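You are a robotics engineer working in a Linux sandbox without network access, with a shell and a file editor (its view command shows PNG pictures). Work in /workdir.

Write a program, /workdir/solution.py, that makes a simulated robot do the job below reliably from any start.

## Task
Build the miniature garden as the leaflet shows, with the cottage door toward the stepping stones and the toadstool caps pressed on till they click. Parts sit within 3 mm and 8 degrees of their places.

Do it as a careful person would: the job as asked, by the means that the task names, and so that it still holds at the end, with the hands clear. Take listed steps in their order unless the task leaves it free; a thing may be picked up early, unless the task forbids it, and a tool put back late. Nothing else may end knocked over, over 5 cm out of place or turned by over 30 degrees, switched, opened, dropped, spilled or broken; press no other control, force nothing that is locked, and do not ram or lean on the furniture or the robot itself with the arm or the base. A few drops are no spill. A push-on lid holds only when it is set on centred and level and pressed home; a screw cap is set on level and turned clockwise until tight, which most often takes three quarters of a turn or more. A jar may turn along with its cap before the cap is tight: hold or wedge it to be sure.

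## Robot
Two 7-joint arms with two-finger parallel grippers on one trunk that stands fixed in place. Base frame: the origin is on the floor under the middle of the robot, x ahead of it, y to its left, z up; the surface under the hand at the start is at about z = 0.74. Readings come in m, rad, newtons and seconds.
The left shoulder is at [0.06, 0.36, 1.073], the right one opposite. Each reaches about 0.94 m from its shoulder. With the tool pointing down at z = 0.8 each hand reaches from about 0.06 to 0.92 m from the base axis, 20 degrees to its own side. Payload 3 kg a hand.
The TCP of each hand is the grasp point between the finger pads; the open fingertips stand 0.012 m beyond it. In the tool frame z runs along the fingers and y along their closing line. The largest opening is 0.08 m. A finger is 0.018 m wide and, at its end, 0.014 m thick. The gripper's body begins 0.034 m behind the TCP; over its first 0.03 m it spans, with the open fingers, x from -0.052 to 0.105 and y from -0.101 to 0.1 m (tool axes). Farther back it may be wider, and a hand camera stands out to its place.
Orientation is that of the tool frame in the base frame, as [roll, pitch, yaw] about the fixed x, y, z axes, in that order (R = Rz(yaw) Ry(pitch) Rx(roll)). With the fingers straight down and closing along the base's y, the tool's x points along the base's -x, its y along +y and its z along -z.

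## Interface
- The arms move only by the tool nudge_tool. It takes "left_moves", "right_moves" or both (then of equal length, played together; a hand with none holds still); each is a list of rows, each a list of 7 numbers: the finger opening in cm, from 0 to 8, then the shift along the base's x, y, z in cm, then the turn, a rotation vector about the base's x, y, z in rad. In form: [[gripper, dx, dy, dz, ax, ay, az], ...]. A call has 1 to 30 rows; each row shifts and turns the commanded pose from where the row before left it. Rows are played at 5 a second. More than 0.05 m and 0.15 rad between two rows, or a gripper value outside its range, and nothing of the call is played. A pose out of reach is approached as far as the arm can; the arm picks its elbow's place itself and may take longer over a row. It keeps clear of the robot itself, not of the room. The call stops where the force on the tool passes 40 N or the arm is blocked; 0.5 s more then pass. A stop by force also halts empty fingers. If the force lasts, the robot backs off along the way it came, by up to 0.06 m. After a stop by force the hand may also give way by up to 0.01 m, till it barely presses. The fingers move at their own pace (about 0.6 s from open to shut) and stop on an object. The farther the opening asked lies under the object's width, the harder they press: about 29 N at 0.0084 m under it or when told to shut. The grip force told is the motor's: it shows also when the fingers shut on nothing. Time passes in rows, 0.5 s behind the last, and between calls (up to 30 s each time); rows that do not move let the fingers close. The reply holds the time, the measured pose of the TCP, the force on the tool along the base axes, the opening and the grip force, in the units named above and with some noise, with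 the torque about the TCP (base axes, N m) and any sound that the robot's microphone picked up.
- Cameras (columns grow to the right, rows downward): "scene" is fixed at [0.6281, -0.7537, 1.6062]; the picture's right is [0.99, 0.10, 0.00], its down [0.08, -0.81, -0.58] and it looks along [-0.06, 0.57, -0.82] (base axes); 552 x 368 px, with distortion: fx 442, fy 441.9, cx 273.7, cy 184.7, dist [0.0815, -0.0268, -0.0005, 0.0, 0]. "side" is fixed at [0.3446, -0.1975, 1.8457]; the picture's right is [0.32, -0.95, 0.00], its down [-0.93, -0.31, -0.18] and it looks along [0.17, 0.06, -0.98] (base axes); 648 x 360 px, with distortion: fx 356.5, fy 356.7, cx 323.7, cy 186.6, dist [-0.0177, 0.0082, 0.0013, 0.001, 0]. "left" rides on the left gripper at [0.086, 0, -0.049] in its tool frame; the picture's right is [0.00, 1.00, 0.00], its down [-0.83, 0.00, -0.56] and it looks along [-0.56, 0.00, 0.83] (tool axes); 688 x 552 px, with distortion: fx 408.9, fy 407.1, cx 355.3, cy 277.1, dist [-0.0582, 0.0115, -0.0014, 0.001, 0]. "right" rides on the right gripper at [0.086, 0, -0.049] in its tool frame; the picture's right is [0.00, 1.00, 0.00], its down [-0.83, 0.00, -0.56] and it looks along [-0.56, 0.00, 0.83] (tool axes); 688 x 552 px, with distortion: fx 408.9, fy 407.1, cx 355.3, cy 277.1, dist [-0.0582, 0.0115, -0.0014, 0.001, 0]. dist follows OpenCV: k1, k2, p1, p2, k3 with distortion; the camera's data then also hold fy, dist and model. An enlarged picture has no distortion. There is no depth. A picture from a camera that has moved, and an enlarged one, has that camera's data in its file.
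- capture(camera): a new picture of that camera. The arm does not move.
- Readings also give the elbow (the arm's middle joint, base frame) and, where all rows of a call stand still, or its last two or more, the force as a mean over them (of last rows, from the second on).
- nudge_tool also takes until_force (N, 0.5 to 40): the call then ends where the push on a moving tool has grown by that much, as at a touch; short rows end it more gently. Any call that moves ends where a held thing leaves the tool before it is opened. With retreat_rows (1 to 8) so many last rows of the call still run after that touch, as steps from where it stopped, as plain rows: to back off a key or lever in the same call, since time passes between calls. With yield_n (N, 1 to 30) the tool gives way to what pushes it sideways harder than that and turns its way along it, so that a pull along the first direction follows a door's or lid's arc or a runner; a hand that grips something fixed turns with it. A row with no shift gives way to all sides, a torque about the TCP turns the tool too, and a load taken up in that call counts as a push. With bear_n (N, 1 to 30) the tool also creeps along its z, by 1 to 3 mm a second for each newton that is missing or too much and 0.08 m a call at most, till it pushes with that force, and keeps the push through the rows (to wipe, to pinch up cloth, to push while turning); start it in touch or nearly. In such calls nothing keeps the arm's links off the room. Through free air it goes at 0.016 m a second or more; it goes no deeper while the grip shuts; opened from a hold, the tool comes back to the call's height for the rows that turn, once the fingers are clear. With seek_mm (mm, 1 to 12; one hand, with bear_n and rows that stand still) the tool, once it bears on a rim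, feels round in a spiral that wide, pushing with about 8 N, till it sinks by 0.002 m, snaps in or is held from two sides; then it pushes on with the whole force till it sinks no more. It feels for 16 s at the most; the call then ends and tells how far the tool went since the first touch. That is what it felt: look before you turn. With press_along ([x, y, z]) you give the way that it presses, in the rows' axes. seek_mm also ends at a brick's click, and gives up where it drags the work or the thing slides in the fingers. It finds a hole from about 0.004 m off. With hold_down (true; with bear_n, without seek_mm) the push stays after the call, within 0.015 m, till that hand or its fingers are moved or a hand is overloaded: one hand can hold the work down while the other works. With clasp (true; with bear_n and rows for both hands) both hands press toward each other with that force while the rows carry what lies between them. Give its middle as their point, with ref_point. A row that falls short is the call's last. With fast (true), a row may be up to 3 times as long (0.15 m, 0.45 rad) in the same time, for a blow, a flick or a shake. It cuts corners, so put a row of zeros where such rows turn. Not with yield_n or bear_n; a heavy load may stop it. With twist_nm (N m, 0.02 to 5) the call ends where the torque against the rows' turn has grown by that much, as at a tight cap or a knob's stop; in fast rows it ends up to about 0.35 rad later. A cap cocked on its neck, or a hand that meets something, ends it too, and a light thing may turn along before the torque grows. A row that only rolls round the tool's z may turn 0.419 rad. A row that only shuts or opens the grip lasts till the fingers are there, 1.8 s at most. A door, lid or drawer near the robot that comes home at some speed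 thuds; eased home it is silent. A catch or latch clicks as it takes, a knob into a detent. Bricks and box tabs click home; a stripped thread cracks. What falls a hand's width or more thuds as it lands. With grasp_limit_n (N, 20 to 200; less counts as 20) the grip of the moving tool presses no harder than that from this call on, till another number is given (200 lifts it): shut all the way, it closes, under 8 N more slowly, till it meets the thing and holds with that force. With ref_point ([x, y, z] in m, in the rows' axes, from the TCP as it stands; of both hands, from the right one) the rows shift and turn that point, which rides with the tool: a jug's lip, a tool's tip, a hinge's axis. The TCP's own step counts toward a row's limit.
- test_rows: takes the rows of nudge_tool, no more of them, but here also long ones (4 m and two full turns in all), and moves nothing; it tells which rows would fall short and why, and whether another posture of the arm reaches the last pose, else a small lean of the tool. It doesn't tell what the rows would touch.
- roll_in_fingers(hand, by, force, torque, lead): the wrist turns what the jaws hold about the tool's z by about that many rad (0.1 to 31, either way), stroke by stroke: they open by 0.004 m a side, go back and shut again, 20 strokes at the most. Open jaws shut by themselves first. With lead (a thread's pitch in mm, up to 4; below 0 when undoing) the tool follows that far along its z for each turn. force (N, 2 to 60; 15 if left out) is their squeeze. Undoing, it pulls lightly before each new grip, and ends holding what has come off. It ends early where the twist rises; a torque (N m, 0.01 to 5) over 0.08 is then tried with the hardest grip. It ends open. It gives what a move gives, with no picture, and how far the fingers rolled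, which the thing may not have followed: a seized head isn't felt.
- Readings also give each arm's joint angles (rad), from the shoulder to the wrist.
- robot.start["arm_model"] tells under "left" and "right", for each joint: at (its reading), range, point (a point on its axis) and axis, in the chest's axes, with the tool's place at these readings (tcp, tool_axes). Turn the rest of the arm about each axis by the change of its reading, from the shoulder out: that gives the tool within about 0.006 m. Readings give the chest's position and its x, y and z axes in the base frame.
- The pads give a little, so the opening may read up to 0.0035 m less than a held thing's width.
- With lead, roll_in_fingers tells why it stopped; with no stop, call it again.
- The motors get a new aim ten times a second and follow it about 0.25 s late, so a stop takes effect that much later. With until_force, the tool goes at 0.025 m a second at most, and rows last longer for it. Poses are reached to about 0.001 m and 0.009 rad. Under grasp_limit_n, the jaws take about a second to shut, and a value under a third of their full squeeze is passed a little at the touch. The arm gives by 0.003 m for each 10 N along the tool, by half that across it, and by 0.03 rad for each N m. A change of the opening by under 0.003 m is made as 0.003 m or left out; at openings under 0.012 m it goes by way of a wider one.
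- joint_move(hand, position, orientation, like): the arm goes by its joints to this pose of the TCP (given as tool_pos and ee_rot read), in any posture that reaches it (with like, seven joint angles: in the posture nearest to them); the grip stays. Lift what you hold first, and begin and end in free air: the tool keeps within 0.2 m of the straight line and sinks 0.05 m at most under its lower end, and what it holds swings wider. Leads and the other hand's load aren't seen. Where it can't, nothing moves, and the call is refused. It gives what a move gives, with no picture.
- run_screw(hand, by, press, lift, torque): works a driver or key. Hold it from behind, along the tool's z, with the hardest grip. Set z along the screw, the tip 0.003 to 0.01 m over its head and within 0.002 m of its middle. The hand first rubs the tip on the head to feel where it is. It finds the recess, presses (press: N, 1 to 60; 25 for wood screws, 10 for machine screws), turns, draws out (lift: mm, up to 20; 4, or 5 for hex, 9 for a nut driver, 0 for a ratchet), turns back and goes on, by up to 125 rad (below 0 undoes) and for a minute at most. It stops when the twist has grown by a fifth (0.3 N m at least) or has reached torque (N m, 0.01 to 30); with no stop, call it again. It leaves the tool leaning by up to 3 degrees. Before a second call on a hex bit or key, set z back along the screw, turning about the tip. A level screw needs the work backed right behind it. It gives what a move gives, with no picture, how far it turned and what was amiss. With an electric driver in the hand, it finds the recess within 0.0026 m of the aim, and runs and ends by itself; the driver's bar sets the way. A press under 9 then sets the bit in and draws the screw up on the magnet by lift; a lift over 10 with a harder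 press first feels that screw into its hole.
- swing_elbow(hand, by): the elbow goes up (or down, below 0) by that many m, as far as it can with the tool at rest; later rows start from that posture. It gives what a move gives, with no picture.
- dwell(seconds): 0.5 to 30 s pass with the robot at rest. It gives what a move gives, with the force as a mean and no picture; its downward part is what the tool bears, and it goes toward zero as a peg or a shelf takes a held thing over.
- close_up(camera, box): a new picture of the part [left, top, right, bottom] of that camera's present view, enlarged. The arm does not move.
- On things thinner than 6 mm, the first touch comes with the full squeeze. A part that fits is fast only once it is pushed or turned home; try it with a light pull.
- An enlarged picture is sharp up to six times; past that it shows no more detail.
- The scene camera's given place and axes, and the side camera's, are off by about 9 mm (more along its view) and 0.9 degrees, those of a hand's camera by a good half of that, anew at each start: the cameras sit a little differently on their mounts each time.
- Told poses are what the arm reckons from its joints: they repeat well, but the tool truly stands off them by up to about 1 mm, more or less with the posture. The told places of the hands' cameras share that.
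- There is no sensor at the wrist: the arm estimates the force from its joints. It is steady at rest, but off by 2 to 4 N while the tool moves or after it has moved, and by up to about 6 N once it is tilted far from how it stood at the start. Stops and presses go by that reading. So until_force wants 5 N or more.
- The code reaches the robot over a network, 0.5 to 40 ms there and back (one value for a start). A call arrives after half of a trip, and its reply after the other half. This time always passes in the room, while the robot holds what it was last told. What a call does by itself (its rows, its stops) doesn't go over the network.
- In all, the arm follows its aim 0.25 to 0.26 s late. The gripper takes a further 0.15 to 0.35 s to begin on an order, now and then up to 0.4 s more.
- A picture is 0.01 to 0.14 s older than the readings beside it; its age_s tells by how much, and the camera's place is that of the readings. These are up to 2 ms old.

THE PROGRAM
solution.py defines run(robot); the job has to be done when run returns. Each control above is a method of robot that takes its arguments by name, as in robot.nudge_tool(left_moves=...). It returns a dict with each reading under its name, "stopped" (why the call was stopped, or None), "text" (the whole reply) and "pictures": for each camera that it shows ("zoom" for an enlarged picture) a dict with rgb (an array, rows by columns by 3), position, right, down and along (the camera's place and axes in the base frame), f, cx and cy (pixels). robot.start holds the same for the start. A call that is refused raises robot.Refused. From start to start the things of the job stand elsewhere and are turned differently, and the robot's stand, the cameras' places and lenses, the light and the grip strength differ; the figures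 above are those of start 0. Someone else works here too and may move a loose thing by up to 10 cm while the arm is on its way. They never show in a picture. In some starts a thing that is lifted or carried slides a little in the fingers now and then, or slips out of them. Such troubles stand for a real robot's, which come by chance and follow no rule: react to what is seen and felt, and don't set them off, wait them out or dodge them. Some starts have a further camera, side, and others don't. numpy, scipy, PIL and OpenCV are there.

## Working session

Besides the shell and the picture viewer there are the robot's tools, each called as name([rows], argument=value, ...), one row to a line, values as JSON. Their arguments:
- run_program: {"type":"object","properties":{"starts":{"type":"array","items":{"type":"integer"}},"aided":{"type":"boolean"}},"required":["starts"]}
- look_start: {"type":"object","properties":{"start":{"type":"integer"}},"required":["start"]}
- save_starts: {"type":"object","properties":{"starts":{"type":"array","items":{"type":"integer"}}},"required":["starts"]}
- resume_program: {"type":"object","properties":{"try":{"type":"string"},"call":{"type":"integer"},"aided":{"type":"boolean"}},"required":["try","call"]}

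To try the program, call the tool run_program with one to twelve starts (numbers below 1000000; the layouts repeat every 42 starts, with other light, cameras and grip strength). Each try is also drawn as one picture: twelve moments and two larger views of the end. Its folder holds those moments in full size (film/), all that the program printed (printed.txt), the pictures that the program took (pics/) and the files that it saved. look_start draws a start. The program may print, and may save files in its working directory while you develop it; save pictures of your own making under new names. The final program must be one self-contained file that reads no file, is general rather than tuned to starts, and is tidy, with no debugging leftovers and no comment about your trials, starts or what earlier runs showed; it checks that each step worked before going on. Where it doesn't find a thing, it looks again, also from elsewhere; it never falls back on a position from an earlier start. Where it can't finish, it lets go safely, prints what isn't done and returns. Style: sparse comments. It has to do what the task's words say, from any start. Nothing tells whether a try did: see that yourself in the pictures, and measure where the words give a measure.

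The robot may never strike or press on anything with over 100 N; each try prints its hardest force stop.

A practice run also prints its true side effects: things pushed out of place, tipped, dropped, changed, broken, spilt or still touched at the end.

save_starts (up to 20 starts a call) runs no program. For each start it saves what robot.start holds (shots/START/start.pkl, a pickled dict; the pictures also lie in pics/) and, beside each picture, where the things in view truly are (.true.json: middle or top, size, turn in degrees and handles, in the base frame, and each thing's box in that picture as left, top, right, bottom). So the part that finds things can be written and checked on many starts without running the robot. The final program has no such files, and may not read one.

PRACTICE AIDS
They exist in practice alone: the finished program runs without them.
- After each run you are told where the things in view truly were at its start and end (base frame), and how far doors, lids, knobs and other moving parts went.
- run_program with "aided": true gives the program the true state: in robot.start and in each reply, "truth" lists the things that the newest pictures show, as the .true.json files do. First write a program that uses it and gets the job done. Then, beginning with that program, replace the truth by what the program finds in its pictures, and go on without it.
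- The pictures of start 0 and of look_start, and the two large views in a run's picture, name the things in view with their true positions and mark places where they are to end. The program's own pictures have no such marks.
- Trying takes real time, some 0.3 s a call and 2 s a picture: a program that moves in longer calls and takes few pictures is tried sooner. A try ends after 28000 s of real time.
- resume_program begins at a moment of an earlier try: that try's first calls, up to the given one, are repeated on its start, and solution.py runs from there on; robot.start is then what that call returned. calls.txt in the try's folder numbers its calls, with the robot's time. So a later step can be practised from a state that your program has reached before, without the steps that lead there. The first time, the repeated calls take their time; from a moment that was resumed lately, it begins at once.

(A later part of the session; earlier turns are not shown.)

View /workdir/runs/036_start129/film.png

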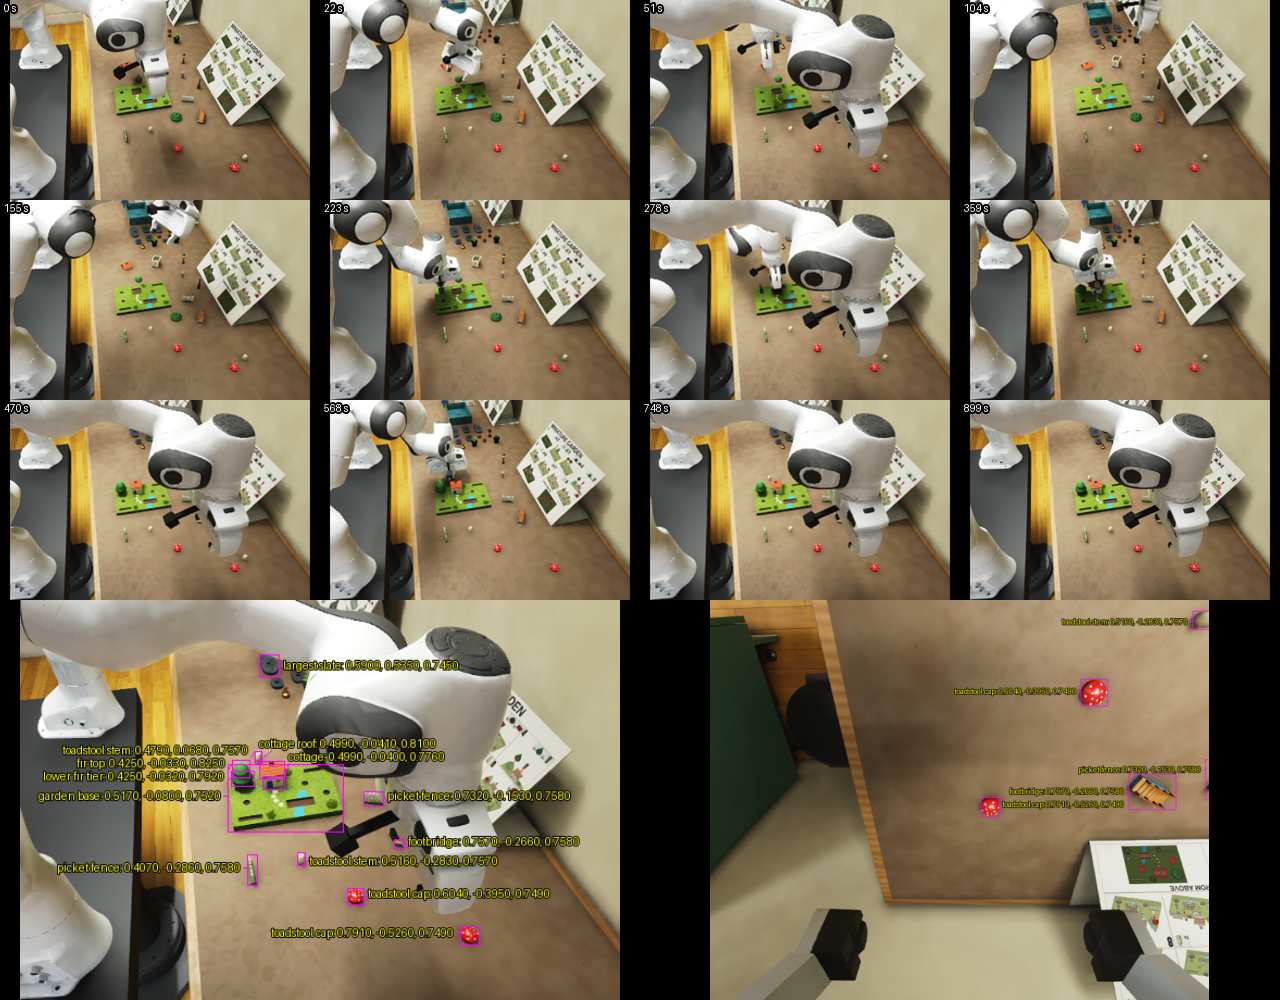

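```bash
cd /workdir; python3 dev/ends.py <<'EOF'
131: 655 -80 752 -90;695 -60 776 -90;615 -115 768 90;721 -173 768 -90;589 8 768 -90;700 14 784 0;677 -138 767 0;640 12 767 0;635 -184 783 -90;696 -60 810 -90;696 -60 829 0;701 13 792 0;701 14 825 0;677 -138 788 0;640 12 788 0
132: 649 -94 752 -167;678 -129 776 -168;606 -63 768 -167;721 -11 768 13;575 -179 768 -167;752 -117 784 0;598 -128 767 0;736 -59 767 0;544 -98 783 -167;679 -129 810 12;679 -130 829 -168;752 -118 792 0;752 -118 825 0;736 -59 788 0;598 -128 788 0
136: 512 42 752 -53;532 82 776 -53;501 -10 768 127;406 73 768 127;620 8 768 127;492 143 784 0;564 8 767 0;445 106 767 0;559 -53 783 -144;532 82 810 127;531 82 829 -53;491 143 792 0;491 144 825 0;564 8 788 0;445 106 788 0
138: 673 11 752 -171;700 -26 776 -171;633 45 768 8;592 -69 768 -171;750 89 768 9;773 -20 784 0;762 40 767 0;619 -19 767 0;567 15 783 -81;700 -26 810 9;700 -26 829 -171;773 -20 792 0;773 -20 825 0;762 40 788 0;619 -19 788 0
145: 632 -3 752 -90;672 17 776 -90;592 -38 768 -90;566 85 768 90;698 -96 768 -91;677 90 784 0;617 89 767 0;653 -61 767 0;611 -107 783 -90;672 17 810 90;673 17 829 90;677 90 792 0;678 90 825 0;617 89 788 0;653 -61 788 0
148: 425 153 752 -29;427 198 776 -29;436 101 768 -29;316 138 768 -29;537 167 768 -29;364 237 784 0;486 144 767 0;337 183 767 0;506 85 783 -119;427 198 810 -29;427 198 829 60;364 238 792 0;364 237 825 0;486 144 788 0;337 183 788 0
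175: 559 -55 752 155;560 -101 776 155;543 -4 768 155;447 -76 768 155;667 -33 768 155;625 -136 784 0;497 -51 767 0;648 -80 767 0;473 7 783 -115;559 -101 810 -25;559 -100 829 66;625 -135 792 0;625 -135 825 0;497 -51 788 0;648 -80 788 0
211: 519 -123 752 -8;504 -81 776 -8;548 -167 768 172;422 -177 768 -7;619 -71 768 -8;431 -66 784 0;579 -109 767 0;425 -126 767 0;619 -157 783 -99;503 -81 810 -8;503 -82 829 172;431 -66 792 0;431 -66 825 0;579 -109 788 0;425 -126 788 0
EOF
cat src/f_find.py; python3 dev/build.py
```

```text
131 seats 14 xy 1.4 (tier) z 0.0 yaw 0.0
132 seats 14 xy 2.1 (chimney) z 0.0 yaw 1.0
136 seats 14 xy 1.3 (trunk) z 0.0 yaw 1.0
138 seats 14 xy 1.3 (trunk) z 0.0 yaw 1.0
145 seats 14 xy 1.4 (top) z 0.0 yaw 1.0
148 seats 14 xy 1.5 (stem) z 0.0 yaw 1.0
175 seats 14 xy 1.8 (roof) z 0.0 yaw 1.0
211 seats 14 xy 2.2 (chimney) z 0.0 yaw 1.0


# ---------------------------------------------------------------- finding things

# Log colours as red over green, blue over green and brightness; for each material its mean and spread against the mat.
HUES = np.array([[1, 0, 0.4], [-1, -1, 0.4], [0, 1, 0.2]], np.float32)
COLOURS = {"bark": ((0.3, -0.2, -0.65), (0.15, 0.2, 0.8)), "black": ((-0.2, 0.22, -1.0), (0.25, 0.25, 0.7)),
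           "blue": ((-0.6, 0.45, -0.6), (0.6, 0.35, 0.9)), "cream": ((-0.13, 0.0, 0.2), (0.14, 0.28, 1.0)),
           "darkfir": ((-0.9, -0.36, -0.65), (0.3, 0.22, 0.6)), "door": ((-0.8, 0.9, -0.6), (0.45, 0.35, 0.8)),
           "fir": ((-0.92, -0.57, -0.45), (0.27, 0.24, 0.7)), "grass": ((-0.4, -0.55, -0.55), (0.17, 0.35, 0.8)),
           "grey": ((-0.1, 0.08, -0.6), (0.12, 0.16, 0.9)), "plank": ((0.19, -0.38, 0.05), (0.14, 0.2, 0.6)),
           "rail": ((0.24, -0.27, -0.2), (0.17, 0.25, 0.7)), "red": ((1.1, 0.19, -0.15), (0.65, 0.2, 0.8)),
           "stone": ((-0.17, 0.18, 0.3), (0.09, 0.13, 0.6)), "tile": ((0.64, -0.3, -0.15), (0.28, 0.2, 0.6)),
           "lawn": ((-0.4, -0.82, -0.2), (0.17, 0.45, 1.2)),
           "white": ((-0.19, 0.15, 0.4), (0.12, 0.2, 0.6)), "yellow": ((-0.03, -0.8, 0.1), (0.22, 0.55, 0.7))}


class Ground:
    """A map of the table, in square cells."""
    CELL = 3.0
    XY = np.stack(np.meshgrid(np.arange(180, 1200, CELL), np.arange(-800, 880, CELL), indexing="ij"), -1)

    @classmethod
    def level(cls, z):
        return np.dstack([cls.XY, np.full(cls.XY.shape[:2], z)])

    @classmethod
    def holds(cls, mask, points):
        i, j = np.moveaxis(np.clip((points[..., :2] - cls.XY[0, 0]) / cls.CELL, 0, np.subtract(mask.shape, 1)).astype(int), -1, 0)
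        return mask[i, j]

    @staticmethod
    def shifts(reach, step):
        side = np.arange(-reach, reach + 0.1, step)
        return np.array(list(itertools.product(side, side, [0])))

    @classmethod
    def mean(cls, views, images, known, z, doubt):
        """The mean of what the views show at this height; cells that few of them see tend to zero."""
        sums = sum(view.sample(np.dstack([image * mask, mask]).astype(np.float32), view.project(cls.level(z)),
                               cv2.BORDER_CONSTANT) for view, image, mask in zip(views, images, known))
        return sums[..., 0] / (sums[..., 1] + doubt)

    @classmethod
    def locate(cls, chart, pattern, reach, yaws, z):
        """The pose at which a pattern, given as a function of x and y, best fits the chart, and how well."""
        side = np.arange(-round(reach / cls.CELL), round(reach / cls.CELL) + 1) * cls.CELL
        square, best = np.stack(np.meshgrid(side, side, indexing="ij"), -1), (-np.inf, None)
        for yaw in yaws:
            kernel = pattern(*np.moveaxis(square @ turn(UP * yaw)[:2, :2], -1, 0)).astype(np.float32)
            score = cv2.filter2D(chart, -1, kernel / abs(kernel).sum(), borderType=cv2.BORDER_CONSTANT)
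            if score.max() > best[0]:
                best = score.max(), pose((*cls.XY.reshape(-1, 2)[score.argmax()], z), yaw=yaw)
        return best[::-1]


def lawn_pattern(x, y):
    gaps = [(abs(x - u) < a / 2) & (abs(y - v) < b / 2) for u, v, a, b in SLOTS]
    gaps += [np.hypot(x - u, y - v) < 8 for u, v in HOLES + STONES]
    out = np.maximum(abs(x) - 130, abs(y) - 85)
    return np.where(np.any(gaps, 0), -3, np.where(out < 0, 1, -1.5 * (out < 22)))


def find_base(view, table, near=None):
    """The base's rough pose in one view, or None."""
    green = np.where(np.log(cv2.GaussianBlur(view.rgb.astype(np.float32), (0, 0), 1.5) + 8) @ (-0.5, 1.35, -0.85) > 0.45, 1, -1)
    chart = Ground.mean([view], [green], [view.valid & ~view.covered(view.blockers, 5)], table + LAWN, 0.01)
    yaws = np.arange(0, 360, 5) if near is None else deg(yaw_of(near)) + np.arange(-4, 5, 2)
    T, score = Ground.locate(chart, lawn_pattern, 185, rad(yaws), table)
    note("lawn", T[:3, 3], deg(yaw_of(T)), score)
    return T if score > (0.6 if near is None else 0.3) else None


def spot_base(view, table, near):
    """Where the base appears to be in the view of a camera that is not yet calibrated, or None."""
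    rough = find_base(view, table, near)
    if rough is None or norm(rough[:3, 3] - near[:3, 3]) > 45:
        return None
    guesses = [shifted(rough, unit(rough[:3, 3] - view.eye) * depth) for depth in (0, -14, 14)]
    T, share = max((fit([view], lawn_edges(), T, T[:3, 3], 130, (3, 3, 4, 0.002, 0.002, 0.015)) for T in guesses),
                   key=lambda result: result[1])
    return T if share > 0.5 else None


def log_colour(view):
    return np.log(cv2.GaussianBlur(view.rgb.astype(np.float32), (0, 0), 0.7) + 8) @ HUES


class Survey:
    """A view from high above, with each pixel's colour taken relative to the table mat round it."""

    def __init__(self, view, table, usable=None):
        self.view, size = view, tuple(map(int, view.size))
        self.known = view.valid & ~view.covered(view.blockers, 6) & (True if usable is None else usable)
        colour = log_colour(view)
        x, y, _ = np.moveaxis(view.on_level(view.pixels(), table), -1, 0)
        mat = self.known & ((x > 280) & (x < 800) & (y > -600) & (y < 450) | (usable is not None)) & (colour[..., 0] > 0.05)
        self.tint = ground = np.median(colour[mat if mat.sum() > 3000 else view.valid], axis=0)
        for width, sigma in (((0.09, 0.12, 1.2), 10), ((0.05, 0.07, 0.35), 6), ((0.04, 0.06, 0.2), 4)):
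            weight = (self.known & (norm((colour - ground) / width, axis=2) < 1)).astype(np.float32)
            sums = cv2.resize(np.dstack([colour * weight[..., None], weight]), None, None, 0.25, 0.25, cv2.INTER_AREA)
            sums = cv2.GaussianBlur(sums, (0, 0), sigma) + 0.01 * cv2.GaussianBlur(sums, (0, 0), 30) + 1e-5 * sums.mean((0, 1))
            ground = cv2.resize(sums[..., :3] / (sums[..., 3:] + 1e-12), size).astype(np.float32)
        self.colour = colour - ground
        self.odd = np.clip(norm(self.colour / (0.065, 0.1, 0.9), axis=2) * 1.5 - 1, 0, 1).astype(np.float32)


def match(colour, mean, spread):
    return np.exp(-0.5 * (((colour - mean) / spread) ** 2).sum(-1))


def find_leaflets(surveys, table):
    """The poses of the garden's leaflet and of one to its left, by their white feet."""
    def pattern(length):
        def weights(x, y):
            along, ends = (y > 0) & (y < length), (abs(y) < 18) | (abs(y - 420) < 18) & (length == 420)
            return (abs(x) < 18) * along * np.sign(x) + (abs(x - 30) < 30) * ends * (2 * along - 1)
        return weights

    white = [s.odd * match(s.colour, (-0.2, 0.15, 0.7), (0.15, 0.25, 0.8)) > 0.4 for s in surveys]
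    chart = Ground.mean([s.view for s in surveys], white, [s.known for s in surveys], table + 3, 0.3)
    x, y = np.moveaxis(Ground.XY, -1, 0)
    window, found = (x < 980) & (y < 400), []
    for length in (420, 150):
        T, score = Ground.locate(np.float32(chart * window), pattern(length), length + 25, rad(np.arange(-12, 13)), table)
        note("leaflet", T[:3, 3], deg(yaw_of(T)), score)
        if score < 0.12:
            break
        found.append(T @ pose((0, 210, 0)))
        window = (abs(x - T[0, 3] - 10) < 100) & (y > T[1, 3] + 520)
    return found


def find_mat(surveys, table):
    """The cells within the outline of the mat."""
    chart = Ground.mean([s.view for s in surveys], [1 - s.odd for s in surveys], [s.known for s in surveys], table, 0.1)
    solid = cv2.morphologyEx((chart > 0.6).astype(np.uint8), cv2.MORPH_OPEN, np.ones((9, 9)))
    _, labels, stats, _ = cv2.connectedComponentsWithStats(solid)
    hull = cv2.convexHull(cv2.findNonZero((labels == 1 + stats[1:, cv2.CC_STAT_AREA].argmax()).astype(np.uint8)))
    return cv2.fillConvexPoly(np.zeros_like(solid), hull, 1) > 0


def find_clutter(surveys, table, allowed):
    """Clouds of points that fill whatever else stands on the table."""
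    views, odd, known = zip(*((s.view, s.odd, s.known) for s in surveys))
    heights = table + np.arange(4, 125, 8)
    solid = np.array([(Ground.mean(views, odd, known, z, 0.3) > 0.73) & allowed for z in heights])
    labels = label(binary_opening(solid, np.ones((1, 3, 3))))[0]
    skins = (np.nonzero((labels == n) & ~binary_erosion(labels == n)) for n in np.setdiff1d(labels[0], [0]))
    return [np.c_[Ground.XY[i, j], heights[k] + 4][(i + j) % 2 == 0] for k, i, j in skins]


def likeness(surveys, kind, T, shifts=np.zeros((1, 3))):
    """How well the views agree in outline and colour with a part at T, for each of its shifts: from 0 to 1."""
    shape, centre = kind.shape, carry(T, kind.shape.middle)
    means, spreads = np.array([COLOURS[m] for m in shape.materials], np.float32).transpose(1, 0, 2)
    agree, total = np.zeros(len(shifts)), 0.2
    for survey in surveys:
        view = survey.view
        outer = view.project(carry(T, shape.points))
        step = np.sqrt(np.ptp(outer, axis=0).prod() / 350)
        rim = 2 + 3 * step
        grid = np.stack(np.meshgrid(*map(np.arange, outer.min(0) - rim, outer.max(0) + rim, (step, step))), -1)
        solid = shape.cast(carry(inv(T), view.eye), view.rays(grid).reshape(-1, 3) @ T[:3, :3])[1]
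        away = cv2.distanceTransform((solid < 0).reshape(grid.shape[:2]).astype(np.uint8), cv2.DIST_L2, 3).ravel() * step
        used = (solid >= 0) | (away < rim + step / 2) & (away > 2 + step / 2)
        at = grid.reshape(-1, 2)[used] + (view.project(centre + shifts) - view.project(centre))[:, None]
        u, v = np.moveaxis(np.clip(np.rint(at), 0, view.size - 1).astype(int), -1, 0)
        known, odd, solid = survey.known[v, u] & view.inside(at), survey.odd[v, u], solid[used]
        inner = solid >= 0
        same = match(survey.colour[v[:, inner], u[:, inner]], means[solid[inner]], spreads[solid[inner]])
        agree = agree + ((known * odd)[:, inner] * (0.1 + 0.9 * np.minimum(1.5 * same, 1))).sum(1) / inner.sum()
        total = total + (known * np.where(inner, 1, odd)).sum(1) / inner.sum()
    return agree / total


def hue_share(views, kind, T, others):
    """The share of the visible surface of a part at T that has the hue of its material."""
    means, spreads = np.array([COLOURS[m] for m in kind.shape.materials]).transpose(1, 0, 2)[..., :2]
    right, count = 0, 5
    for view in views:
        outer = view.project(carry(T, kind.shape.points))
        pixels = np.stack(np.meshgrid(*np.linspace(outer.min(0), outer.max(0), 25).T), -1).reshape(-1, 2)
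        rays = view.rays(pixels)
        depth, solid, _ = kind.shape.cast(carry(inv(T), view.eye), rays @ T[:3, :3])
        k = np.nonzero((solid >= 0) & view.inside(pixels))[0]
        k = k[view.unhidden(view.eye + rays[k] * depth[k, None], others)]
        hue = (log_colour(view)[tuple(pixels[k, ::-1].astype(int).T)] - view.tint)[:, :2]
        right, count = right + (match(hue, means[solid[k]], spreads[solid[k]]) > 0.2).sum(), count + len(k)
    return right / count


def best_views(surveys, point, count):
    def badness(survey):
        pixel = survey.view.project(point)
        if not survey.view.inside(pixel, 5) or not survey.known[int(pixel[1]), int(pixel[0])]:
            return np.inf
        return norm(point - survey.view.eye) * (1 + norm(pixel / survey.view.size - 0.5))

    return [s for s in sorted(surveys, key=badness)[:count] if np.isfinite(badness(s))]


def spots(surveys, kind, z, allowed):
    """Places where the colours of a kind gather at this height, the likeliest first."""
    blur = 0.3 * kind.span / Ground.CELL
    colours = np.float32([COLOURS[m] for m in set(kind.shape.materials)])
    images = [s.odd * (0.2 + 0.8 * np.max([match(s.colour, *c) for c in colours], 0)) for s in surveys]
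    chart = Ground.mean([s.view for s in surveys], images, [s.known for s in surveys], z, 0.5)
    chart = (cv2.GaussianBlur(chart, (0, 0), blur) - 0.7 * cv2.GaussianBlur(chart, (0, 0), 3 * blur)) * allowed
    for _ in range(40):
        if chart.max() < 0.04:
            break
        xy = Ground.XY.reshape(-1, 2)[chart.argmax()]
        chart[norm(Ground.XY - xy, axis=2) < kind.span + 6] = 0
        yield xy


def examine(surveys, kind, rests, place):
    """The best pose of a kind near a place on a level floor, with a score from 0 to 2."""
    def search(seen, poses, reach, step):
        shifts = Ground.shifts(reach, step)
        scores = np.array([likeness(seen, kind, T, shifts) for T in poses])
        k, j = np.unravel_index(scores.argmax(), scores.shape)
        return scores.max(), shifted(poses[k], shifts[j])

    near = best_views(surveys, place + UP * 15, 4)
    if not near:
        return 0, None
    poses = [pose(place, yaw=yaw) @ T for T in rests
             for yaw in np.arange(0, 2 * np.pi if tilt_of(T) % np.pi > 0.1 else max(kind.period, 0.1), rad(15))]
    reach = 3 * round(kind.span / 9 + 1)
    score, T = search(near[:3], poses, reach, 3)
    moved = (carry(T, kind.shape.middle) - place) * (1, 1, 0)
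    if score > 0.25 and norm(moved) > 0.7 * reach:
        score, T = search(near[:3], [shifted(P, moved) for P in poses], reach, 3)
    if score < 0.33:
        return score, T
    poses = [twisted(T, np.r_[0, 0, 0, UP * rad(yaw)], carry(T, kind.shape.middle)) for yaw in (0, -5, 5)]
    score, T = search(near, poses, 3, 1)
    T, share = fit([s.view for s in near], kind.edges, T, carry(T, kind.shape.middle), kind.shape.radius, kind.play(T, 1))
    return score + share, T


def loosen(surveys, kind, T, rng):
    """The best pose near T of a part that may lean on something, with a score from 0 to 2."""
    near, results = best_views(surveys, carry(T, kind.shape.middle), 3), [(0, T)]
    shifts = np.array(list(itertools.product((-1, 0, 1), repeat=3)))
    for start in (T, pose(carry(T, kind.shape.middle) - kind.shape.middle, yaw=yaw_of(T))) if near else ():
        best, score = start, 0
        for size in np.geomspace(0.4, 0.04, 90):
            trial = twisted(best, np.r_[0, 0, 0, rng.normal(0, size, 3)], carry(best, kind.shape.middle))
            scores = likeness(near, kind, trial, shifts * 10 * size)
            if scores.max() > score:
                best, score = shifted(trial, shifts[scores.argmax()] * 10 * size), scores.max()
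        for _ in range(2):
            best, share = fit([s.view for s in near], kind.edges, best, carry(best, kind.shape.middle), kind.shape.radius,
                              (0.8, 0.8, 0.8, 0.07, 0.07, 0.07))
        results.append((likeness(near, kind, best)[0] + share, best))
    return max(results, key=lambda result: result[0])


def door_shows(survey, T, others):
    """Whether the cottage at T has its door where it should be, or None if that part of its wall cannot be seen."""
    view, points = survey.view, carry(T, list(itertools.product((-14, -10, -6), [-20.7], (17, 23, 29))))
    pixels = view.project(points)
    seen = view.inside(pixels) & view.unhidden(points, others) & (unit(points - view.eye) @ T[:3, 1] > 0.2)
    if seen.sum() < 5:
        return None
    u, v = pixels[seen].astype(int).T
    note("door colour", np.median(survey.colour[v, u], axis=0))
    return np.median(survey.colour[v, u] @ (-1, 1, 0)) > 0.8
2322 lines
```

run_program(starts=[129], aided=true)

```text
start 129: the program ran to its end; ended at 752 s after 291 calls; force stops 0; side effects: none; picture: runs/037_start129/film.png
truly, at the start (base frame, m): garden base middle [0.517, -0.08, 0.752], turned -2.0 degrees; cottage middle [0.651, 0.157, 0.766], turned 57.0 degrees; footbridge middle [0.757, -0.266, 0.758], turned -117.0 degrees; picket fence middle [0.407, -0.286, 0.758], turned 90.0 degrees; picket fence middle [0.732, -0.153, 0.758], turned 160.0 degrees; fir trunk middle [0.818, -0.078, 0.774], turned -65.0 degrees; toadstool stem middle [0.844, -0.501, 0.757], turned -23.0 degrees; toadstool stem middle [0.516, -0.283, 0.757], turned 150.0 degrees; lamp post middle [0.807, 0.142, 0.773], turned -121.0 degrees; cottage roof middle [0.484, 0.183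, 0.755], turned 16.0 degrees; chimney middle [0.762, 0.022, 0.759], turned -51.0 degrees; lower fir tier middle [0.648, -0.236, 0.752], turned -28.0 degrees; fir top middle [0.527, 0.059, 0.761], turned 48.0 degrees; toadstool cap middle [0.604, -0.395, 0.749], turned -138.0 degrees; toadstool cap middle [0.791, -0.526, 0.749], turned 163.0 degrees; spout middle [0.61, 0.345, 0.754], turned -90.0 degrees
truly, at the end (base frame, m): garden base middle [0.517, -0.08, 0.752], turned -2.0 degrees; cottage middle [0.499, -0.04, 0.776], turned -2.0 degrees; footbridge middle [0.757, -0.266, 0.758], turned -117.0 degrees; picket fence middle [0.407, -0.286, 0.758], turned 90.0 degrees; picket fence middle [0.732, -0.153, 0.758], turned 160.0 degrees; fir trunk middle [0.425, -0.032, 0.784], turned -106.0 degrees; toadstool stem middle [0.844, -0.501, 0.757], turned -23.0 degrees; toadstool stem middle [0.516, -0.283, 0.757], turned 150.0 degrees; lamp post middle [0.807, 0.142, 0.773], turned -121.0 degrees; cottage roof middle [0.499, -0.04, 0.81], turned -2.0 degrees; chimney middle [0.762, 0.022, 0.759], turned -51.0 degrees; lower fir tier middle [0.425, -0.032, 0.792], turned -11.0 degrees; fir top middle [0.425, -0.032, 0.825], turned -112.0 degrees; toadstool cap middle [0.604, -0.395, 0.749], turned -138.0 degrees; toadstool cap middle [0.791, -0.526, 0.749], turned 163.0 degrees; largest slate middle [0.59, 0.535, 0.745], turned -90.0 degrees
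Trying again: the chimney is not where it was.
Stopped: no chimney was found.
Not done: chimney, footbridge, lamp post, picket fence, picket fence, toadstool stem, toadstool stem, toadstool cap, toadstool cap
VERDICT ['chimney [271.  70.  41.]', 'footbridge [252.  10.  65.]', 'lamp post [309.  10.  29.]'] 9 [0.9 0.  0. ]
real time 1187 cpu 336
```

```bash
cd /workdir; ls runs/037_start129 | head -50; grep -n -i "chimney" runs/037_start129/notes.txt | head -40; cat runs/037_start129/printed.txt | head -40
```

```text
calls.txt
dbg_056_base.jpg
dbg_074_base.jpg
dbg_077_refit.jpg
dbg_083_held.jpg
dbg_085_base.jpg
dbg_086_held.jpg
dbg_094_refit.jpg
dbg_099_refit.jpg
dbg_104_held.jpg
dbg_106_base.jpg
dbg_107_held.jpg
dbg_115_refit.jpg
dbg_118_refit.jpg
dbg_124_held.jpg
dbg_126_refit.jpg
dbg_127_held.jpg
dbg_135_refit.jpg
dbg_137_refit.jpg
dbg_142_held.jpg
dbg_144_refit.jpg
dbg_145_held.jpg
dbg_153_refit.jpg
dbg_157_refit.jpg
dbg_162_held.jpg
dbg_164_refit.jpg
dbg_165_held.jpg
dbg_173_refit.jpg
dbg_175_refit.jpg
dbg_198_base.jpg
dbg_216_base.jpg
dbg_234_base.jpg
dbg_252_base.jpg
dbg_270_base.jpg
dbg_288_base.jpg
film
film.png
log.pkl
notes.txt
pics
printed.txt
solution.py
world.pkl
44:38 sighting chimney [ 840.65 -499.07  739.9 ] 20.55 0.0 0.98
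45:38 sighting chimney [662.48 512.52 739.99] -1.43 0.0 0.8
46:38 sighting chimney [655.84 417.26 739.99] -7.71 0.0 0.83
47:38 sighting chimney [602.88 402.14 739.93] 5.16 0.0 0.75
48:38 sighting chimney [655.18 449.09 740.02] -1.45 0.0 0.87
49:38 sighting chimney [655.18 449.09 740.02] -1.45 0.0 0.87
50:38 sighting chimney [629.88 152.33 740.05] -16.83 0.0 0.87
51:38 sighting chimney [602.84 402.51 739.86] 5.33 0.0 0.79
52:38 sighting chimney [663.09 415.62 740.09] -4.84 0.0 0.84
53:38 sighting chimney [658.55 513.03 739.98] 0.21 0.0 0.72
54:38 sighting chimney [579.49 480.55 739.99] -4.69 0.0 0.99
55:38 sighting chimney [673.8  426.82 739.97] -0.21 0.0 0.82
56:38 sighting chimney [581.   412.31 740.05] -2.37 0.0 0.86
57:38 sighting chimney [670.27 463.87 740.08] -5.68 0.0 0.86
58:38 sighting chimney [655.01 136.51 740.16] -11.45 0.0 0.92
59:38 sighting chimney [580.46 408.28 739.9 ] -1.31 0.0 0.86
67:56 sighting chimney [ 840.84 -496.79  739.91] -2.22 0.0 0.93
68:56 sighting chimney [659.09 414.21 739.99] 11.7 0.0 0.97
69:56 sighting chimney [653.19 452.39 739.95] 5.82 0.0 0.9
70:56 sighting chimney [582.68 478.87 740.01] 13.21 0.0 0.88
71:56 sighting chimney [658.93 414.16 739.96] 12.35 0.0 0.93
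72:56 sighting chimney [580.59 437.46 745.12] 93.17 87.91 0.86
73:56 sighting chimney [671.   462.18 739.99] 11.34 0.0 0.86
74:56 sighting chimney [601.66 402.4  739.98] 13.82 0.0 0.78
75:56 sighting chimney [613.81 417.22 745.48] 7.01 88.17 0.87
76:56 sighting chimney [655.66 449.88 739.99] 7.41 0.0 0.9
77:56 sighting chimney [665.79 412.01 739.97] 14.95 0.0 0.82
78:56 sighting chimney [599.29 398.49 740.13] 8.49 0.0 0.78
79:56 sighting chimney [ 840.84 -496.79  739.91] -2.22 0.0 0.93
80:56 sighting chimney [580.59 437.46 745.12] 93.17 87.91 0.86
81:56 sighting chimney [677.47 418.15 740.04] 11.9 0.0 0.81
82:56 sighting chimney [613.26 418.71 745.58] 11.48 87.21 0.86
83:56 sighting chimney [673.47 449.11 739.95] 13.09 0.0 0.81
89:74 sighting chimney [ 836.18 -498.47  739.93] 79.39 0.0 1.05
90:74 sighting chimney [653.77 445.88 740.  ] 62.68 0.0 0.87
91:74 sighting chimney [666.93 466.42 740.  ] 71.64 0.0 0.92
92:74 sighting chimney [653.05 434.52 739.98] 66.39 0.0 0.85
93:74 sighting chimney [674.86 416.97 739.94] 80.25 0.0 0.85
94:74 sighting chimney [607.37 402.2  739.99] 67.42 0.0 0.79
95:74 sighting chimney [660.34 466.07 740.02] 73.57 0.0 0.88
Trying again: the chimney is not where it was.
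Stopped: no chimney was found.
Not done: chimney, footbridge, lamp post, picket fence, picket fence, toadstool stem, toadstool stem, toadstool cap, toadstool cap
VERDICT ['chimney [271.  70.  41.]', 'footbridge [252.  10.  65.]', 'lamp post [309.  10.  29.]'] 9 [0.9 0.  0. ]
real time 1187 cpu 336
```

```bash
cd /workdir; wc -l src/*.py; cat src/g_world.py
```

```text
   146 src/a_geom.py
   178 src/b_kit.py
   236 src/c_view.py
   326 src/d_arm.py
   254 src/e_plan.py
   271 src/f_find.py
   199 src/g_world.py
   641 src/h_job.py
  2251 total


# ---------------------------------------------------------------- what is known of the table

class Part:
    """A part and its pose; step: its place in the leaflet once it sits in the garden; sure: its front is known."""

    def __init__(self, kind, T):
        self.kind, self.T, self.step, self.sure = kind, T, None, kind is not COTTAGE

    def middle(self):
        return carry(self.T, self.kind.shape.middle)

    def around(self, margin):
        return carry(self.T, corners([self.kind.bounds(margin)]))


class World:
    """The table and what stands on it; a part in a hand is not among the parts.

    due: the steps that make up the garden; refuted: parts that were believed to be there, but did not show from close by.
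    """

    def __init__(self):
        self.table, self.wall, self.base, self.leaflets = 740.0, np.inf, None, []
        self.mat, self.clutter, self.parts, self.refuted = None, [], [], []
        self.due = [step for step, (kind, _, _) in enumerate(STEPS) if kind is not TOADSTOOL]
        self.surveyed, self.rng = False, np.random.default_rng(0)

    def built(self, step):
        return next((p for p in self.parts if p.step == step), None)

    def undone(self):
        """The open steps; that of a cap stays open till the cap has clicked."""
        return [step for step in self.due if not self.built(step) or STEPS[step][0] is CAP]

    def join(self, step):
        """Makes one part of the cap of this step and its stem, and returns it."""
        stem = self.built(STEPS[step][2])
        self.parts.remove(self.built(step))
        self.due = [s for s in self.due if s not in (step, stem.step)] + [step + 2]
        stem.kind, stem.step = TOADSTOOL, step + 2
        return stem

    def topmost(self):
        """The built parts that carry no other."""
        built = sorted((p for p in self.parts if p.step is not None), key=lambda p: p.step)
        return list({STEPS[p.step][1][:2]: p for p in built}.values())

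    def loose(self, kind=None):
        return [p for p in self.parts if p.step is None and kind in (None, p.kind)]

    def room(self, without=(), blind=0, leeway=0, extra=()):
        """The room for a hand; blind: the height over the table up to which unknown things may reach."""
        clouds = [carry(p.T, p.kind.cloud) for p in self.parts if p not in without]
        clouds += [*self.clutter, *extra, *(carry(T, LEAFLET_CLOUD) for T in self.leaflets)]
        return Room(self.table + blind, self.wall, np.eye(4) if self.base is None else self.base, clouds, leeway)

    def scenery(self):
        return [(shape, T) for T in self.leaflets for shape in (BOARD, STAND)]

    def hiding(self, without=None):
        shapes = [(p.kind.shape, p.T) for p in self.parts if p is not without]
        return shapes + self.scenery() + [(SLAB, self.base), (SHRUBS, self.base)]

    def over_base(self, points, margin):
        return (abs(carry(inv(self.base), points)[..., :2]) < SLAB.high[:2] + margin).all(-1)

    def hue_share(self, part, views, T):
        return hue_share(views, part.kind, T, self.hiding(part))

    def refit(self, part, views, spread):
        """Corrects a part's pose if enough of its edges show; returns their share, lessened where its colour is wrong."""
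        about = part.middle() if part.step is None else part.T[:3, 3]
        T, share = fit(views, part.kind.edges, part.T, about, part.kind.shape.radius, spread, others=self.hiding(part))
        share *= min(0.5 + 1.25 * self.hue_share(part, views, T), 1)
        note("refit", part.kind.name, T[:3, 3], T[:3, 3] - part.T[:3, 3], deg(turn_of(T @ inv(part.T))), share, views=views, part=(part.kind, T))
        if share > 0.45:
            part.T = T
        return share

    def fit_base(self, views, spread, about, guess):
        built = [p for p in self.parts if p.step is not None]
        edges = lawn_edges([STEPS[p.step][1][:2] for p in built])
        riders = [(p.kind.shape, guess @ inv(self.base) @ p.T) for p in built]
        T, share = fit(views, edges, guess, about, 130, spread, others=[*riders, (SHRUBS, guess)])
        note("base", carry(T @ inv(self.base), about) - about, deg(wrap(yaw_of(T) - yaw_of(self.base))), share, views=views, edges=(edges, T))
        return T if share > 0.33 else None

    def refit_base(self, views, spread, about, guess=None):
        """Corrects the base's pose, with all that sits on it; returns whether it was found."""
        T = self.fit_base(views, spread, about, self.base if guess is None else guess)
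        if T is not None:
            self.move_base(T)
        return T is not None

    def move_base(self, T):
        for part in self.parts:
            if part.step is not None:
                part.T = T @ inv(self.base) @ part.T
        self.base = T

    def align(self, views, about):
        """Corrects the pose of views taken from one place, so that the base in the first lies just where it is known to be."""
        T = self.fit_base(views[:1], (0.7, 0.7, 0.7, 1e-4, 1e-4, 0.003), about, self.base)
        for view in views if T is not None else ():
            view.T = self.base @ inv(T) @ view.T

    def seat(self, step):
        """Where the part of a step belongs: on the base, or on the part that carries it."""
        _, seat, on = STEPS[step]
        if on is None:
            return self.base @ pose(seat)
        support = self.built(on)
        yaw = yaw_of(support.T if support.kind.keyed else self.base)
        return pose(carry(support.T, np.subtract(seat, STEPS[on][1])), yaw=yaw)

    def in_place(self, part):
        kind, seat, _ = STEPS[part.step]
        off = inv(self.base @ pose(seat)) @ part.T
        askew = abs(wrap(yaw_of(off), kind.period)) if kind.keyed else 0
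        return norm(off[:2, 3]) < 2.8 and abs(off[2, 3]) < 2.8 and max(tilt_of(off), askew) < rad(7)

    def study(self, views):
        """Surveys of the views in which the leaflets and the garden count as background."""
        behind = self.scenery() + [(p.kind.shape, p.T) for p in self.parts if p.step is not None]
        surveys = [Survey(v, self.table, Ground.holds(self.mat, v.on_level(v.pixels(), self.table)) & ~v.covered(behind, 2))
                   for v in views]
        for s in surveys:
            lawn = s.view.covered([(SLAB, self.base), (SHRUBS, self.base)], 3)
            s.odd[lawn] *= np.clip(1 - 3 * match(s.colour[lawn], *COLOURS["lawn"]), 0, 1)
        return surveys

    def take_stock(self, surveys, wanted, fallen, least=1.0):
        """Forgets loose parts that have gone from where they were, and looks for those that are wanted."""
        for part in self.loose():
            near = best_views(surveys, part.middle(), 3)
            if len(near) > 1 and likeness(near, part.kind, part.T, Ground.shifts(4, 2)).max() < 0.42:
                note("gone", part.kind.name, part.T[:3, 3])
                self.parts.remove(part)
        for s in surveys:
            s.odd[s.view.covered([(p.kind.shape, p.T) for p in self.loose()], 1)] = 0
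        for kind in (TOADSTOOL, CAP, ROOF, TIER, TOP, BRIDGE, TRUNK, FENCE, COTTAGE, LAMP, STEM, CHIMNEY):
            missing, doubtful = wanted.count(kind) - sum(p.kind is kind for p in self.parts), []
            for score, T in self.sightings(surveys, kind, fallen) if missing > 0 else ():
                note("sighting", kind.name, T[:3, 3], deg(yaw_of(T)), deg(tilt_of(T)), score)
                doubtful.append((score, T))
                if score > (1.4 if fallen else 1.25):
                    missing -= self.admit(kind, T)
                if not missing:
                    break
            if fallen and missing > 0:
                leaning = [loosen(surveys, kind, T, self.rng) for _, T in sorted(doubtful, key=lambda found: -found[0])[:4]]
                doubtful += [(score - 0.15, T) for score, T in leaning]
            for score, T in sorted(doubtful, key=lambda found: -found[0]):
                if missing > 0 and score > (least if len(surveys) > 4 or not self.was_refuted(Part(kind, T)) else 1.25):
                    note("doubtful", kind.name, T[:3, 3], deg(tilt_of(T)), score)
                    missing -= self.admit(kind, T)

    def was_refuted(self, part):
        return sum(p.kind is part.kind and norm(p.middle() - part.middle()) < 20 for p in self.refuted)

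    def sightings(self, surveys, kind, fallen):
        upright, on_base = [np.eye(4)], self.over_base(Ground.level(0), 0)
        ways = [(upright + kind.rests(), 0, self.mat & ~on_base), (upright + kind.rests(), LAWN, on_base)]
        for rests, height, allowed in ways if fallen else [(upright, 0, self.mat & ~on_base)]:
            for part in self.parts:
                allowed = allowed & (norm(Ground.XY - part.middle()[:2], axis=2) > 0.8 * part.kind.span)
            floor = self.table + height
            for xy in spots(surveys, kind, floor + np.mean([carry(T, kind.shape.middle)[2] for T in rests]), allowed):
                score, T = examine(surveys, kind, rests, np.r_[xy, floor])
                if score > 0.7 and self.vacant(Part(kind, T)):
                    yield score, T

    def vacant(self, part):
        return all(norm(p.middle() - part.middle()) > 0.5 * (p.kind.span + part.kind.span) for p in self.parts)

    def admit(self, kind, T):
        """Adds a part unless another one fills its place."""
        part = Part(kind, T)
        free = self.vacant(part)
        if free:
            self.parts.append(part)
            self.clutter = [c for c in self.clutter if norm(c[:, :2] - part.middle()[:2], axis=1).mean() > kind.span + 15]
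        return free

    def map_clutter(self, surveys):
        for s in surveys:
            s.known &= ~s.view.covered(self.hiding(), 4)
        inner = binary_erosion(self.mat, iterations=5)
        self.clutter = find_clutter(surveys, self.table, inner & ~self.over_base(Ground.level(0), 5))

    def clearings(self, kind, room):
        """Free places on the table where a part may be set down, those in easy reach of both arms first."""
        places = Ground.level(self.table)[::10, ::10][binary_erosion(self.mat, iterations=20)[::10, ::10]]
        free = np.minimum(cKDTree(room.cloud[:, :2]).query(places[:, :2])[0] - kind.span, 70)
        cost = norm(places[:, :2] - (520, 0), axis=1) - 5 * free
        usable = (free > 20) & ~self.over_base(places, kind.span + 20)
        return places[usable][np.argsort(cost[usable])]
```

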